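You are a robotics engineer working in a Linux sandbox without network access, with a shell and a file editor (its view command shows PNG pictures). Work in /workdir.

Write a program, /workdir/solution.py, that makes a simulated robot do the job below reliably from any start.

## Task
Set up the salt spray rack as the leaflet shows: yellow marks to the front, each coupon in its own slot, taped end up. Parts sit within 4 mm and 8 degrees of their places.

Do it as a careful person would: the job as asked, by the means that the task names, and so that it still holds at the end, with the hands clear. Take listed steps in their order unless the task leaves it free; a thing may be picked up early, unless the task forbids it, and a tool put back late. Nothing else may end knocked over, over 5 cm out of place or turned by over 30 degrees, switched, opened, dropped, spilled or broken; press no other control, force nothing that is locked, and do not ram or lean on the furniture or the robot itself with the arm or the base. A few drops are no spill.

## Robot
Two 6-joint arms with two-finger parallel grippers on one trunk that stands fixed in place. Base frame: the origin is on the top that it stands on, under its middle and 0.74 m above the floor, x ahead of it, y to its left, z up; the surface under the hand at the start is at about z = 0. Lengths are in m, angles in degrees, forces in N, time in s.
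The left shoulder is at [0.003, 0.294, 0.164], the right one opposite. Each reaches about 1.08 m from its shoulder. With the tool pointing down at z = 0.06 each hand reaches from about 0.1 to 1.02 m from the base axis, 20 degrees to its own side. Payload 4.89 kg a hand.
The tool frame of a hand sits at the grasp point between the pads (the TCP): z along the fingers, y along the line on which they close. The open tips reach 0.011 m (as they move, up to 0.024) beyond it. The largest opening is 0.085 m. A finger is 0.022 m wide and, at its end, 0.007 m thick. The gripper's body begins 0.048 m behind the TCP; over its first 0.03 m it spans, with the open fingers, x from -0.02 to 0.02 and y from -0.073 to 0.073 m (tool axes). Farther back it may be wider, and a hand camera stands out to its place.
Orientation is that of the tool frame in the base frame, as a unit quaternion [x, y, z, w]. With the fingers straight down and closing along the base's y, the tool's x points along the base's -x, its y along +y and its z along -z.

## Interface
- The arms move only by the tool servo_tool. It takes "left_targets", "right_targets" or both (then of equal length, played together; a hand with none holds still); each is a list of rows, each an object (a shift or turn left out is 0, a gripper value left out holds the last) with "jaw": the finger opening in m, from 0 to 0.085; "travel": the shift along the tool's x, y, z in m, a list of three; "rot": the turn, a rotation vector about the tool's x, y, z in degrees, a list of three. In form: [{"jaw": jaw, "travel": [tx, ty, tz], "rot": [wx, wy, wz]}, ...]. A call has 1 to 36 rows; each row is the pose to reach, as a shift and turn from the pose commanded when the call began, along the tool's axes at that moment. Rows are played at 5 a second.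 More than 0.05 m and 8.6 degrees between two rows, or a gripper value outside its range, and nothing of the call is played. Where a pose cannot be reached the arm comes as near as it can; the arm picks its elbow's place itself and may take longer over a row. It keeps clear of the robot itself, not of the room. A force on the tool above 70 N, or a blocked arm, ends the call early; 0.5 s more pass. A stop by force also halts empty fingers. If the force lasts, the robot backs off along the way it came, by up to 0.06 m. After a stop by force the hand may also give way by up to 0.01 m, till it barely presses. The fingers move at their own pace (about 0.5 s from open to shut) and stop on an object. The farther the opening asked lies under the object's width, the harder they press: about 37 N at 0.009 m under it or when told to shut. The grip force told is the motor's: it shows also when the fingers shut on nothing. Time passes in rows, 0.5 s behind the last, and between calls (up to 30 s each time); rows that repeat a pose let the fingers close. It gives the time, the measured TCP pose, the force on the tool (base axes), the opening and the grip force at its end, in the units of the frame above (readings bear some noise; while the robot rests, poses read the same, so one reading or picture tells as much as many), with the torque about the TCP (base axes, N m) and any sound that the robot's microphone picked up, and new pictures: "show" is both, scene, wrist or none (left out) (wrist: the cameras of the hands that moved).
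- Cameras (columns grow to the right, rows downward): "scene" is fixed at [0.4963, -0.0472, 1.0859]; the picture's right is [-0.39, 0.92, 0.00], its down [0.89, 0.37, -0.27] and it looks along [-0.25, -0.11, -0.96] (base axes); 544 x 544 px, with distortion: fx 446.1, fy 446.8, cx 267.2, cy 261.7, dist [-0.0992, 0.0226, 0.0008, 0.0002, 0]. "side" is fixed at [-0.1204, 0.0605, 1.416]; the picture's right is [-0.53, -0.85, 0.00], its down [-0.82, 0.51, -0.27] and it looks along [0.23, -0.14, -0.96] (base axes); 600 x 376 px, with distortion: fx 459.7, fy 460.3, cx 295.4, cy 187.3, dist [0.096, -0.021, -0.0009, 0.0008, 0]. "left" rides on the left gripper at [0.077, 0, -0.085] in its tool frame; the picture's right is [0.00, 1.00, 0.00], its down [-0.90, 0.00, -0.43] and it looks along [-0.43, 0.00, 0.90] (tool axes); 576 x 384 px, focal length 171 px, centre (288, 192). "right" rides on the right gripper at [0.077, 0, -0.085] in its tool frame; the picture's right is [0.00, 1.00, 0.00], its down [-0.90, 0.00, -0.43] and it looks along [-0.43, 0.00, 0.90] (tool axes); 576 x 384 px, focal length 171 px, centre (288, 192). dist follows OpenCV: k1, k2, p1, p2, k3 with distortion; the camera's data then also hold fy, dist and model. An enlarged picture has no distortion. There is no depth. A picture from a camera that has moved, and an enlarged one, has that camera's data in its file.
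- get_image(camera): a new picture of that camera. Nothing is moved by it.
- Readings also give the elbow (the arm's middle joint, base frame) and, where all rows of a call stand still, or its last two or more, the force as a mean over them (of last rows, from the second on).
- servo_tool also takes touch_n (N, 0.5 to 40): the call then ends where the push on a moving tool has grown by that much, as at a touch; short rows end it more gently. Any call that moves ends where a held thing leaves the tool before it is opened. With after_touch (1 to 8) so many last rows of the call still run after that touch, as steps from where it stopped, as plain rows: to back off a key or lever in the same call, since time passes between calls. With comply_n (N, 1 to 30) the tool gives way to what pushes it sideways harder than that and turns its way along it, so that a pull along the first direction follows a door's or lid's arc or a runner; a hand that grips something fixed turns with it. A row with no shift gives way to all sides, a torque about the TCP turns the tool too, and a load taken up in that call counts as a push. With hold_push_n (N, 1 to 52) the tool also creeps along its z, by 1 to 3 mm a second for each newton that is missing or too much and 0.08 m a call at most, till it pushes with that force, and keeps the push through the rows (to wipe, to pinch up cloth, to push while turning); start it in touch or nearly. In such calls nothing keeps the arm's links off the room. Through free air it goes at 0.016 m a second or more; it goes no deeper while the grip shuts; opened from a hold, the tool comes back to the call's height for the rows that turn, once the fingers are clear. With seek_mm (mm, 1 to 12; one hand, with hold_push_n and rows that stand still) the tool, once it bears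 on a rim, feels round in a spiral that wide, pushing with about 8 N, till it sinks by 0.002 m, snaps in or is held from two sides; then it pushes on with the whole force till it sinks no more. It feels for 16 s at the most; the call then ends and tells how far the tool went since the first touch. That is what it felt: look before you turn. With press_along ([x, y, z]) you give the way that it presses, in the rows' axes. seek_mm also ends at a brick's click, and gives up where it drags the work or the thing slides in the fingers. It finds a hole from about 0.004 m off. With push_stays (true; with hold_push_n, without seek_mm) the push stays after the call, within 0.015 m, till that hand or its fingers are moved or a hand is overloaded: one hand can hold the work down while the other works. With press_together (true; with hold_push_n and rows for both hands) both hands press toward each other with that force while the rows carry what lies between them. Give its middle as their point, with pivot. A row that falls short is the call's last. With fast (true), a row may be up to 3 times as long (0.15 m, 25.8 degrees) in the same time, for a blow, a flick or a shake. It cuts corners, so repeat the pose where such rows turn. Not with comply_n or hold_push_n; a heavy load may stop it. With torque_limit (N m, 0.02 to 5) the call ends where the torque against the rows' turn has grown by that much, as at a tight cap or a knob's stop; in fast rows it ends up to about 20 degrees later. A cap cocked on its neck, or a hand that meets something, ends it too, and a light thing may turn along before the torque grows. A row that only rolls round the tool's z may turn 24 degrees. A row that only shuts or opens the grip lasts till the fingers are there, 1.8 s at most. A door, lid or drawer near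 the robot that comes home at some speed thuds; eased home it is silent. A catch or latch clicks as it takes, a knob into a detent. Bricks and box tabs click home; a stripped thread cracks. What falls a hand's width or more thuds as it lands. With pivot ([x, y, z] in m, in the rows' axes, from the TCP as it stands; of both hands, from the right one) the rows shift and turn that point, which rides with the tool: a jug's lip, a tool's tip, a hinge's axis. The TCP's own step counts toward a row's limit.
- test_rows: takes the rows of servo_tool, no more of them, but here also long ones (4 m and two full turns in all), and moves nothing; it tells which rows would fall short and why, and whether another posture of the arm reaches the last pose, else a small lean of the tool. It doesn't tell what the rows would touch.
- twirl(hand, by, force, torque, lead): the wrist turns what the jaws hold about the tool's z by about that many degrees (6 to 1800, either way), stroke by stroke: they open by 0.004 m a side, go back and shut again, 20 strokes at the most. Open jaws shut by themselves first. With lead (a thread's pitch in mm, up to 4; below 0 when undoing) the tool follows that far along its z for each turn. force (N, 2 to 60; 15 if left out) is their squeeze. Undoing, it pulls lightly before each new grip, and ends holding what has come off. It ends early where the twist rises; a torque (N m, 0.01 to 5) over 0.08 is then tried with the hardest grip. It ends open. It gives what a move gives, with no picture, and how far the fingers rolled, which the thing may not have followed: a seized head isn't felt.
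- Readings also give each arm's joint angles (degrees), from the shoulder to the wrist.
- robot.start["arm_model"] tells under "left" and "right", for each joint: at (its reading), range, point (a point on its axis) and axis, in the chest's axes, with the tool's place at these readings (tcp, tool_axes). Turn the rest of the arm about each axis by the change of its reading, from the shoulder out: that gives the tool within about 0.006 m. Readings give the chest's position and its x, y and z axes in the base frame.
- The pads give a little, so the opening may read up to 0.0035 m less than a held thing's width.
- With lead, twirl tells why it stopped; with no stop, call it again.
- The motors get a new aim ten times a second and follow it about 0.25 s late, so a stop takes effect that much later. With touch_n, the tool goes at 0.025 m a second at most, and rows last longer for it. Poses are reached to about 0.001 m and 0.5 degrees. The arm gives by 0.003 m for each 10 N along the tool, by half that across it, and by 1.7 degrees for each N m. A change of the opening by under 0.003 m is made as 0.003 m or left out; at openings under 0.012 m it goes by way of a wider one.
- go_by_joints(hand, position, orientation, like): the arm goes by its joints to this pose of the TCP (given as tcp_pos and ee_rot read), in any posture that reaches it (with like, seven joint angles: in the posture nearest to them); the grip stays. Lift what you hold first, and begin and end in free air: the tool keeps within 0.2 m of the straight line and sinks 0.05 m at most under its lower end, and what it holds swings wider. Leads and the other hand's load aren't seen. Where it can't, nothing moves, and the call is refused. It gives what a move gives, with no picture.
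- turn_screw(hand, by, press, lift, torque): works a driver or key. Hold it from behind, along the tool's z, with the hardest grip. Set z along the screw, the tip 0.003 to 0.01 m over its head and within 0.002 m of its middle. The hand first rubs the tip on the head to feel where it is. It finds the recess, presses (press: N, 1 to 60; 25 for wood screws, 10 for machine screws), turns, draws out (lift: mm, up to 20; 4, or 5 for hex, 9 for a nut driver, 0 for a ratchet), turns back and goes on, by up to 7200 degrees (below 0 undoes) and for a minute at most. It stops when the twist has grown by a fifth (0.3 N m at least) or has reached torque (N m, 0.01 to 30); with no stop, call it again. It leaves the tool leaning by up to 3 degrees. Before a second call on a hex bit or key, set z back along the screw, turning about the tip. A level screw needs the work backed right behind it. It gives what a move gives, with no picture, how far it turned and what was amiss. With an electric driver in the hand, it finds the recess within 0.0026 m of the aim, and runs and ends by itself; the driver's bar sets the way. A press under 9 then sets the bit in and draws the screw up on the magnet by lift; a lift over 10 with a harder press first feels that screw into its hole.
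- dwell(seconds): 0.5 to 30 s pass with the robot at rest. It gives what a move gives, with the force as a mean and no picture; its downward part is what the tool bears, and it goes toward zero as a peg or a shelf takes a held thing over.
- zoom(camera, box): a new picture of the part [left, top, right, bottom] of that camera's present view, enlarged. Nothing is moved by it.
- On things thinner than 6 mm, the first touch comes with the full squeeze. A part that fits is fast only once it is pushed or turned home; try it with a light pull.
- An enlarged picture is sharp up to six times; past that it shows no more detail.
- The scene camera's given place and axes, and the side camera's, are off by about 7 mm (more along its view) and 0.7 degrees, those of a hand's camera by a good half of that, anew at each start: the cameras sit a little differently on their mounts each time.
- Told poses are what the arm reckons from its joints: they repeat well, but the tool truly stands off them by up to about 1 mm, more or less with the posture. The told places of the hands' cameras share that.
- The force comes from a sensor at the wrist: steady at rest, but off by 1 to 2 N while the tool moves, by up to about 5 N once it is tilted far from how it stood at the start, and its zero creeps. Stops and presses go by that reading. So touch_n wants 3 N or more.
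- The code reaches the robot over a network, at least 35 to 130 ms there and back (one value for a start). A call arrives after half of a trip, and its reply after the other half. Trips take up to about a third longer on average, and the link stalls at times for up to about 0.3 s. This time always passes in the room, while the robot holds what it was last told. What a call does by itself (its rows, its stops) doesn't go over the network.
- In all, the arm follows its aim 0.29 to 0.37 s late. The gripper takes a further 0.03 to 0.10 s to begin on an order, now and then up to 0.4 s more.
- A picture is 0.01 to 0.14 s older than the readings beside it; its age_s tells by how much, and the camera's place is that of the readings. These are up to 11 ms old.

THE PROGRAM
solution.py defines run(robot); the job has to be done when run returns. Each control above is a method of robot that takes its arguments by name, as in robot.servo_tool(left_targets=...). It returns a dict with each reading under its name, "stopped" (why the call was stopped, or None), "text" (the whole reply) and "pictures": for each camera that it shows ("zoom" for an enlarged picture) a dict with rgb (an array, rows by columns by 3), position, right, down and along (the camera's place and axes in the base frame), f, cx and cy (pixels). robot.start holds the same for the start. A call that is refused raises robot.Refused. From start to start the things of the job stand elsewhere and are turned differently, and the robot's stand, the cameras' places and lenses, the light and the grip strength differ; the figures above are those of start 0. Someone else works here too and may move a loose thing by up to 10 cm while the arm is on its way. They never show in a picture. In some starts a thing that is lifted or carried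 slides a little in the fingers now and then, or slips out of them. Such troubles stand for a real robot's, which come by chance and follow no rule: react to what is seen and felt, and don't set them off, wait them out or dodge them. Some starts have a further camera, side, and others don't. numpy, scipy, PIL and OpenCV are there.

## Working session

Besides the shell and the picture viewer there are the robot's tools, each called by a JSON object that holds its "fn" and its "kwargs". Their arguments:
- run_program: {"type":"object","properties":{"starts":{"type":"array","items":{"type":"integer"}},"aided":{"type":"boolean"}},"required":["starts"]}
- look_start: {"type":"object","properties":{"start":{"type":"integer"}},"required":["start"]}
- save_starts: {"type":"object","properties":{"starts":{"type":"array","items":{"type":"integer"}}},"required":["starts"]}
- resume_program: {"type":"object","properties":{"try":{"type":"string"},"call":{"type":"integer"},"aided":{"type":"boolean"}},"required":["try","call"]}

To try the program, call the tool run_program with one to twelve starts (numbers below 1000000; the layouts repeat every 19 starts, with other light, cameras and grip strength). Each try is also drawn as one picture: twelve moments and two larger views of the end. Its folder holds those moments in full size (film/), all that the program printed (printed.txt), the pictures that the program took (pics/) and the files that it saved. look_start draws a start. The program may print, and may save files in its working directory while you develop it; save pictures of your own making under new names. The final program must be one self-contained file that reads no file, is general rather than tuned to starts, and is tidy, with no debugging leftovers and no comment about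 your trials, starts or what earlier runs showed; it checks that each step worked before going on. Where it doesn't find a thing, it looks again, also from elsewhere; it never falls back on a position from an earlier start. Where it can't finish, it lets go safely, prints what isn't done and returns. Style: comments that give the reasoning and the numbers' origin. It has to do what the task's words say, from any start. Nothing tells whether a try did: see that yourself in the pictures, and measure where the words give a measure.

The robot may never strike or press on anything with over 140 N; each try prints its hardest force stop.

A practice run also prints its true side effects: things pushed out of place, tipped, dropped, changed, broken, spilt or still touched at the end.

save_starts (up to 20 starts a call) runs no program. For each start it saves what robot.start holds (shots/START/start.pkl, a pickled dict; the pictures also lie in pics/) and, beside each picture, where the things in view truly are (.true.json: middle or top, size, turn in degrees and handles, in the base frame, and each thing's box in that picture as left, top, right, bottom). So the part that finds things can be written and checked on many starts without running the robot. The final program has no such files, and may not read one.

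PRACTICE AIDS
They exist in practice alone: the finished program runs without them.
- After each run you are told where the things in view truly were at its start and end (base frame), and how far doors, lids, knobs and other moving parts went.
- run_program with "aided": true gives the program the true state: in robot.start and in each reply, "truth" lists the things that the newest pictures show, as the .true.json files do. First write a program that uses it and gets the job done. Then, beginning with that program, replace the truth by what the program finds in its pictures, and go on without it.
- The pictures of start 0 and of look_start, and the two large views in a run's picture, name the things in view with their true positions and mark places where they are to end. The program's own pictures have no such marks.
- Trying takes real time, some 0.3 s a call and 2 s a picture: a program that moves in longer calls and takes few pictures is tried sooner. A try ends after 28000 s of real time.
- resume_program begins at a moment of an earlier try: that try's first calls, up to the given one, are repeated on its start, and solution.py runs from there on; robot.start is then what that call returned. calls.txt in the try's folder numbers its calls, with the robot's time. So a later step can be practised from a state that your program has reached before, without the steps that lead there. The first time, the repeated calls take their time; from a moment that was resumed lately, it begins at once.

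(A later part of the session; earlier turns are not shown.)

```bash
cd /workdir && ls -la . src runs && cat src/10_geom.py src/20_kin.py src/30_solids.py
```

```text
.:
total 124
drwxr-xr-x  8 agent agent  4096 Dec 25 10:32 .
drwxr-xr-x 22 root  root   4096 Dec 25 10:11 ..
-rw-r--r--  1 agent agent   196 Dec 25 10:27 E12r.pkl
-rw-r--r--  1 agent agent   719 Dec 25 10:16 chk.py
-rw-r--r--  1 agent agent   876 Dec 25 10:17 chk2.py
-rw-r--r--  1 agent agent  1167 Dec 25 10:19 chk3.py
-rw-r--r--  1 agent agent   480 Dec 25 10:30 chk4.py
-rw-r--r--  1 agent agent  1917 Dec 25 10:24 dev.py
-rw-r--r--  1 agent agent  2523 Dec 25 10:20 e1.py
-rw-r--r--  1 agent agent  2481 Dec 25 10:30 e2.py
-rw-r--r--  1 agent agent  2638 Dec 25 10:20 exp_common.py
-rw-r--r--  1 agent agent   905 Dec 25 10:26 f2.py
-rw-r--r--  1 agent agent  1934 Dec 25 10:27 f3.py
-rw-r--r--  1 agent agent  1150 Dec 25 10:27 f4.py
-rw-r--r--  1 agent agent  4582 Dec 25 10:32 feas.py
-rw-r--r--  1 agent agent  4622 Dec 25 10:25 fitdims.py
-rw-r--r--  1 agent agent   585 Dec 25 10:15 mont.py
drwxr-xr-x  2 agent agent  4096 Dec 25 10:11 pics
drwxr-xr-x  5 agent agent  4096 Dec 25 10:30 runs
drwxr-xr-x 21 agent agent  4096 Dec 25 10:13 shots
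-rw-r--r--  1 agent agent 16569 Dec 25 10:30 solution.py
drwxr-xr-x  2 agent agent  4096 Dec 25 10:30 src
drwxr-xr-x  3 agent agent  4096 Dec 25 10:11 start0
-rw-r--r--  1 agent agent   787 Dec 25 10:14 tab.py
drwxr-xr-x  2 agent agent  4096 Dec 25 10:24 v

runs:
total 20
drwxr-xr-x 5 agent agent 4096 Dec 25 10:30 .
drwxr-xr-x 8 agent agent 4096 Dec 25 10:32 ..
drwxr-xr-x 4 agent agent 4096 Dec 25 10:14 002_start2
drwxr-xr-x 4 agent agent 4096 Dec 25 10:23 003_start12
drwxr-xr-x 4 agent agent 4096 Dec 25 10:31 004_start12

src:
total 24
drwxr-xr-x 2 agent agent 4096 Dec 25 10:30 .
drwxr-xr-x 8 agent agent 4096 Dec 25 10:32 ..
-rw-r--r-- 1 agent agent 1977 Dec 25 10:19 10_geom.py
-rw-r--r-- 1 agent agent 3627 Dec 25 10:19 20_kin.py
-rw-r--r-- 1 agent agent 5846 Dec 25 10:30 30_solids.py
import cv2
import numpy as np
from scipy.optimize import least_squares
from scipy.spatial.transform import Rotation

# ------------------------------------------------------------------ poses
# A pose is a 4 x 4 matrix; lengths are in m, angles in degrees.


def pose(p=(0, 0, 0), R=None):
    T = np.eye(4)
    T[:3, 3] = p
    if R is not None:
        T[:3, :3] = R
    return T


def shift(x=0.0, y=0.0, z=0.0):
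    return pose((x, y, z))


def turn(axis, angle):
    return pose(R=Rotation.from_euler(axis, angle, degrees=True).as_matrix())


def flat(x, y, yaw, z=0.0):
    """The pose of something that stands upright."""
    return shift(x, y, z) @ turn("z", yaw)


def small(v):
    """The pose for a shift v[:3] and a rotation vector v[3:] (radians)."""
    return pose(v[:3], cv2.Rodrigues(np.asarray(v[3:6], float))[0])


def inv(T):
    return pose(-T[:3, :3].T @ T[:3, 3], T[:3, :3].T)


def apply(T, P):
    return np.asarray(P, float) @ T[:3, :3].T + T[:3, 3]


def rotvec(T):
    return Rotation.from_matrix(T[:3, :3]).as_rotvec(degrees=True)


def yaw_of(T):
    return np.degrees(np.arctan2(T[1, 0], T[0, 0]))


def norm(v):
    return np.linalg.norm(v, axis=-1)


def unit(v):
    v = np.asarray(v, float)
    return v / np.maximum(norm(v), 1e-12)[..., None]


def angle(a, b):
    return np.degrees(np.arccos(np.clip(unit(a) @ unit(b), -1, 1)))


def gap(A, B):
    """How far apart two poses are: (m, degrees)."""
    return norm(A[:3, 3] - B[:3, 3]), norm(rotvec(inv(A) @ B))


def between(A, B, t):
    R = Rotation.from_rotvec(t * rotvec(inv(A) @ B), degrees=True).as_matrix()
    return pose(A[:3, 3] + t * (B[:3, 3] - A[:3, 3]), A[:3, :3] @ R)


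def frame(p, z, x):
    """The pose at p with this z axis and the x axis as near to x as can be."""
    z = unit(z)
    x = unit(np.asarray(x, float) - z * (z @ np.asarray(x, float)))
    return pose(p, np.column_stack([x, np.cross(z, x), z]))


DOWN = turn("y", 180)  # the tool's fingers straight down


# ------------------------------------------------------------------ the arms
# Link lengths are those of robot.start["arm_model"] with its joints turned to
# zero. The left arm is the mirror image of the right one. q holds the six
# moving joints (the third of the seven readings is always 0).
HANDS = ("left", "right")
MIRROR = {"left": np.array([1.0, -1.0, 1.0]), "right": np.ones(3)}
ARM_FOOT = np.array([0.06, -0.42, 0.164])
UPPER, FORE, ASIDE, WRIST, TOOL = 0.425, 0.392, 0.134, 0.100, 0.242
# The joints' ranges less a few degrees; the fifth also keeps off its two
# singular postures (0 and 180) and the elbow off the stretched one.
Q_LOW = np.array([-160.0, -90.0, 14.0, -60.0, 15.0, -171.0])
Q_HIGH = np.array([160.0, 105.0, 161.0, 265.0, 165.0, 171.0])
UP = np.array([0.0, 0.0, 1.0])


def other(hand):
    return "left" if hand == "right" else "right"


def skeleton(hand, Q):
    """For rows of joint angles: the tool poses and the links' axes as capsules."""
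    q1, q2, q3, q4, q5, q6 = np.radians(np.atleast_2d(Q)).T[:, :, None]
    u = np.cos(q1) * [1, 0, 0] + np.sin(q1) * [0, 1, 0]
    a = np.cross(UP, u)
    elbow = ARM_FOOT + UPPER * (np.sin(q2) * u + np.cos(q2) * UP)
    wrist = elbow + FORE * (np.sin(q2 + q3) * u + np.cos(q2 + q3) * UP)
    pitch = q2 + q3 - q4
    link = np.cos(pitch) * u - np.sin(pitch) * UP
    z = np.cos(q5) * a + np.sin(q5) * np.cross(a, link)
    x = -np.cos(q6) * link - np.sin(q6) * np.cross(z, link)
    hub = wrist + ASIDE * a + WRIST * link
    ends = np.stack([
        ARM_FOOT - 0.10 * UP + 0 * a, ARM_FOOT + 0.02 * UP + 0 * a,  # foot
        ARM_FOOT + 0 * a, ARM_FOOT + 0.155 * a,                      # shoulder
        ARM_FOOT + 0.138 * a, elbow + 0.138 * a,                     # upper arm
        elbow + 0.155 * a, elbow + 0.02 * a,                         # elbow
        elbow + 0.007 * a, wrist + 0.007 * a,                        # forearm
        wrist - 0.02 * a, wrist + ASIDE * a,                         # wrist 1
        wrist + ASIDE * a - 0.03 * link, hub,                        # wrist 2
        hub - 0.03 * z, hub + 0.10 * z], 1)                          # wrist 3
    m = MIRROR[hand]
    T = np.zeros((len(u), 4, 4))
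    T[:, :3, 0], T[:, :3, 2], T[:, :3, 3], T[:, 3, 3] = x * m, z * m, (hub + TOOL * z) * m, 1
    T[:, :3, 1] = np.cross(T[:, :3, 2], T[:, :3, 0])
    return T, (ends * m).reshape(len(u), -1, 2, 3)


LINK_RADII = np.array([0.070, 0.064, 0.054, 0.062, 0.043, 0.044, 0.044, 0.042])


def solve_arm(hand, T):
    """Joint angles (elbow up, as at the start) for tool poses; NaN where there are none."""
    T = np.reshape(T, (-1, 4, 4))
    m = MIRROR[hand]
    x, z = T[:, :3, 0] * m, T[:, :3, 2] * m
    hub = T[:, :3, 3] * m - TOOL * z - ARM_FOOT
    with np.errstate(invalid="ignore", divide="ignore"):
        q1 = np.arctan2(hub[:, 1], hub[:, 0]) - np.arcsin(ASIDE / np.hypot(hub[:, 0], hub[:, 1]))
        u = np.stack([np.cos(q1), np.sin(q1), 0 * q1], 1)
        a = np.cross(UP, u)
        q5 = np.arccos(np.clip(np.sum(z * a, 1), -1, 1))
        link = unit(np.cross(z, a))
        pitch = np.arctan2(-link[:, 2], np.sum(link * u, 1))
        wrist = hub - WRIST * link
        r, h = np.sum(wrist * u, 1), wrist[:, 2]
        q3 = np.arccos((r * r + h * h - UPPER ** 2 - FORE ** 2) / (2 * UPPER * FORE))
        q2 = np.arctan2(r, h) - np.arctan2(FORE * np.sin(q3), UPPER + FORE * np.cos(q3))
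        q6 = np.arctan2(-np.sum(x * np.cross(z, link), 1), -np.sum(x * link, 1))
    Q = np.degrees(np.stack([q1, q2, q3, q2 + q3 - pitch, q5, q6], 1))
    Q[~np.all((Q >= Q_LOW) & (Q <= Q_HIGH), 1)] = np.nan
    return Q


# ------------------------------------------------------------------ solids
class Solid:
    """A box or an upright cylinder about the pose T, grown all round by `skin`."""

    def __init__(self, T, half, skin=0.0, round_=False):
        self.T, self.half, self.skin, self.round = T, np.asarray(half, float), skin, round_
        self.reach = np.abs(T[:3, :3]) @ self.half + skin

    def moved(self, T, skin=0.0):
        return Solid(T @ self.T, self.half, self.skin + skin, self.round)

    def distance(self, P):
        d = np.abs((P - self.T[:3, 3]) @ self.T[:3, :3])
        if self.round:
            d = np.stack([np.hypot(d[..., 0], d[..., 1]), d[..., 2]], -1) - self.half[1:]
        else:
            d = d - self.half
        return norm(np.maximum(d, 0)) + np.minimum(d.max(-1), 0) - self.skin

    def blocks(self, eye, P):
        """Which of the sight lines from `eye` to the points P pass through the solid."""
        a = (eye - self.T[:3, 3]) @ self.T[:3, :3]
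        d = (P - eye) @ self.T[:3, :3] + 1e-12
        h = self.half + self.skin
        t = (np.stack([-h, h])[:, None] - a) / d
        near, far = t.min(0), t.max(0)
        if self.round:
            A, B = np.sum(d[:, :2] ** 2, 1), d[:, :2] @ a[:2]
            root = B * B - A * (a[:2] @ a[:2] - h[0] ** 2)
            s = np.sqrt(np.maximum(root, 0))
            near[:, 0], far[:, 0] = (-B - s) / A, np.where(root > 0, (-B + s) / A, -1)
        return np.maximum(near.max(1), 0) < np.minimum(far.min(1), 1)


def box(x0, x1, y0, y1, z0, z1, skin=0.0):
    return Solid(shift((x0 + x1) / 2, (y0 + y1) / 2, (z0 + z1) / 2),
                 ((x1 - x0) / 2, (y1 - y0) / 2, (z1 - z0) / 2), skin)


def drum(r, z0, z1, x=0.0, y=0.0):
    return Solid(shift(x, y, (z0 + z1) / 2), (r, r, (z1 - z0) / 2), round_=True)


def rod(a, b, r):
    a, b = np.asarray(a, float), np.asarray(b, float)
    T = frame((a + b) / 2, b - a + 1e-9, (0.6, 0.7, 0.123))
    return Solid(T, (0, 0, norm(b - a) / 2), r, round_=True)


FAR = 0.05  # clearances are not told apart beyond this


def clearance(solids, P, r):
    """The least gap between the solids and spheres (P: n x m x 3, radii r), for each of the n."""
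    r = np.broadcast_to(r, P.shape[:2])
    least = np.full(P.shape[:2], FAR)
    low, high = (P - r[..., None]).min(0) - FAR, (P + r[..., None]).max(0) + FAR
    for s in solids:
        m = np.all((s.T[:3, 3] + s.reach > low) & (s.T[:3, 3] - s.reach < high), 1)
        if m.any():
            least[:, m] = np.minimum(least[:, m], s.distance(P[:, m]) - r[:, m])
    return least.min(1)


# ------------------------------------------------------------------ the robot's body
# The camera mast between the arms (foot, plate, pole, head), measured in pictures.
MAST = [drum(0.048, 0, 0.08), box(-0.118, 0.078, -0.028, 0.028, 0.07, 0.112),
        rod((-0.005, 0, 0.10), (-0.155, 0, 0.75), 0.024), box(-0.19, -0.05, -0.10, 0.10, 0.75, 0.97)]
FOOT = {hand: drum(0.078, 0, 0.10, *(ARM_FOOT * MIRROR[hand])[:2]) for hand in HANDS}
OPEN = 0.085


def tip_reach(jaw):
    """How far the tips stand beyond the TCP: they swing on links 57.5 mm long."""
    return np.sqrt(0.0575 ** 2 - (0.037 - (OPEN - jaw) / 2) ** 2) - 0.033


def hand_spheres(jaw):
    """The gripper as spheres (x, y, z, r in the tool frame); the first PADS are the fingers."""
    w, t = jaw / 2, tip_reach(jaw)
    knuckle = np.array([w + 0.024, t - 0.052])
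    corner = np.array([np.interp(jaw, [0, 0.032, OPEN], v)
                       for v in ([0.052, 0.058, 0.062], [-0.062, -0.070, -0.084])])
    side = [(x, w + 0.0036, t - 0.0036, 0.0036) for x in (-0.0078, 0, 0.0078)]
    side += [(x, w + 0.0068, t - z, 0.0068) for x in (-0.005, 0.005)
             for z in (0.012, 0.019, 0.026, 0.033)]
    pads = [(x, s * y, z, r) for s in (-1, 1) for x, y, z, r in side]
    side = [(x, w + y, t - z, 0.008) for x in (-0.0065, 0.0065)
            for y, z in ((0.008, 0.043), (0.016, 0.051), (0.024, 0.051))]
    side += [(0, *(knuckle + k * (corner - knuckle)), 0.015) for k in (0.3, 0.65, 1)]
    side += [(x, 0.013 + k * (w - 0.006), -0.078 + k * (t + 0.032), 0.008)
             for x in (-0.012, 0.012) for k in (0.5, 0.75)]
    side += [(0, 0.015, -0.068, 0.022), (0, 0.028, -0.088, 0.022),   # palm
             (-0.041, 0.008, -0.094, 0.019), (-0.041, 0.008, -0.110, 0.019)]  # box at its back
    rest = [(x, s * y, z, r) for s in (-1, 1) for x, y, z, r in side]
    rest += [(0, 0, -0.128, 0.044), (0.052, 0, -0.114, 0.012), (0.081, 0, -0.098, 0.024)]  # camera
    return np.array(pads + rest)


PADS = 22
# The links that move, as spheres strung along their capsules.
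_STRUNG = [(i, t) for i, n in enumerate((0, 5, 12, 5, 14, 6, 5, 5)) for t in np.linspace(0, 1, n)]
LINK_OF, ALONG = np.array([i for i, _ in _STRUNG]), np.array([t for _, t in _STRUNG])


def link_spheres(links):
    a, b = links[:, LINK_OF, 0], links[:, LINK_OF, 1]
    return a + ALONG[:, None] * (b - a), LINK_RADII[LINK_OF]


def carried(T, spheres):
    return spheres[:, :3] @ T[:, :3, :3].transpose(0, 2, 1) + T[:, None, :3, 3], spheres[:, 3]


def to_links(links, which, P, r):
    """The least gap between spheres and some links of the same arm, posture by posture."""
    least = np.full(len(P), FAR)
    for i in which:
        a, d = links[:, i, :1], links[:, i, 1:] - links[:, i, :1]
        t = np.clip(np.sum((P - a) * d, -1) / np.sum(d * d, -1), 0, 1)
        least = np.minimum(least, (norm(P - a - t[..., None] * d) - r).min(1) - LINK_RADII[i])
    return least


def arm_solids(hand, q, spheres, skin=0.0):
    """An arm with its gripper, as an obstacle for the other arm or for a camera."""
    T, links = skeleton(hand, q)
    solids = [rod(a, b, r + skin) for (a, b), r in zip(links[0], LINK_RADII)]
    return solids + [Solid(T[0] @ shift(*s[:3]), (0, 0, 0), s[3] + skin, True) for s in spheres]
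```

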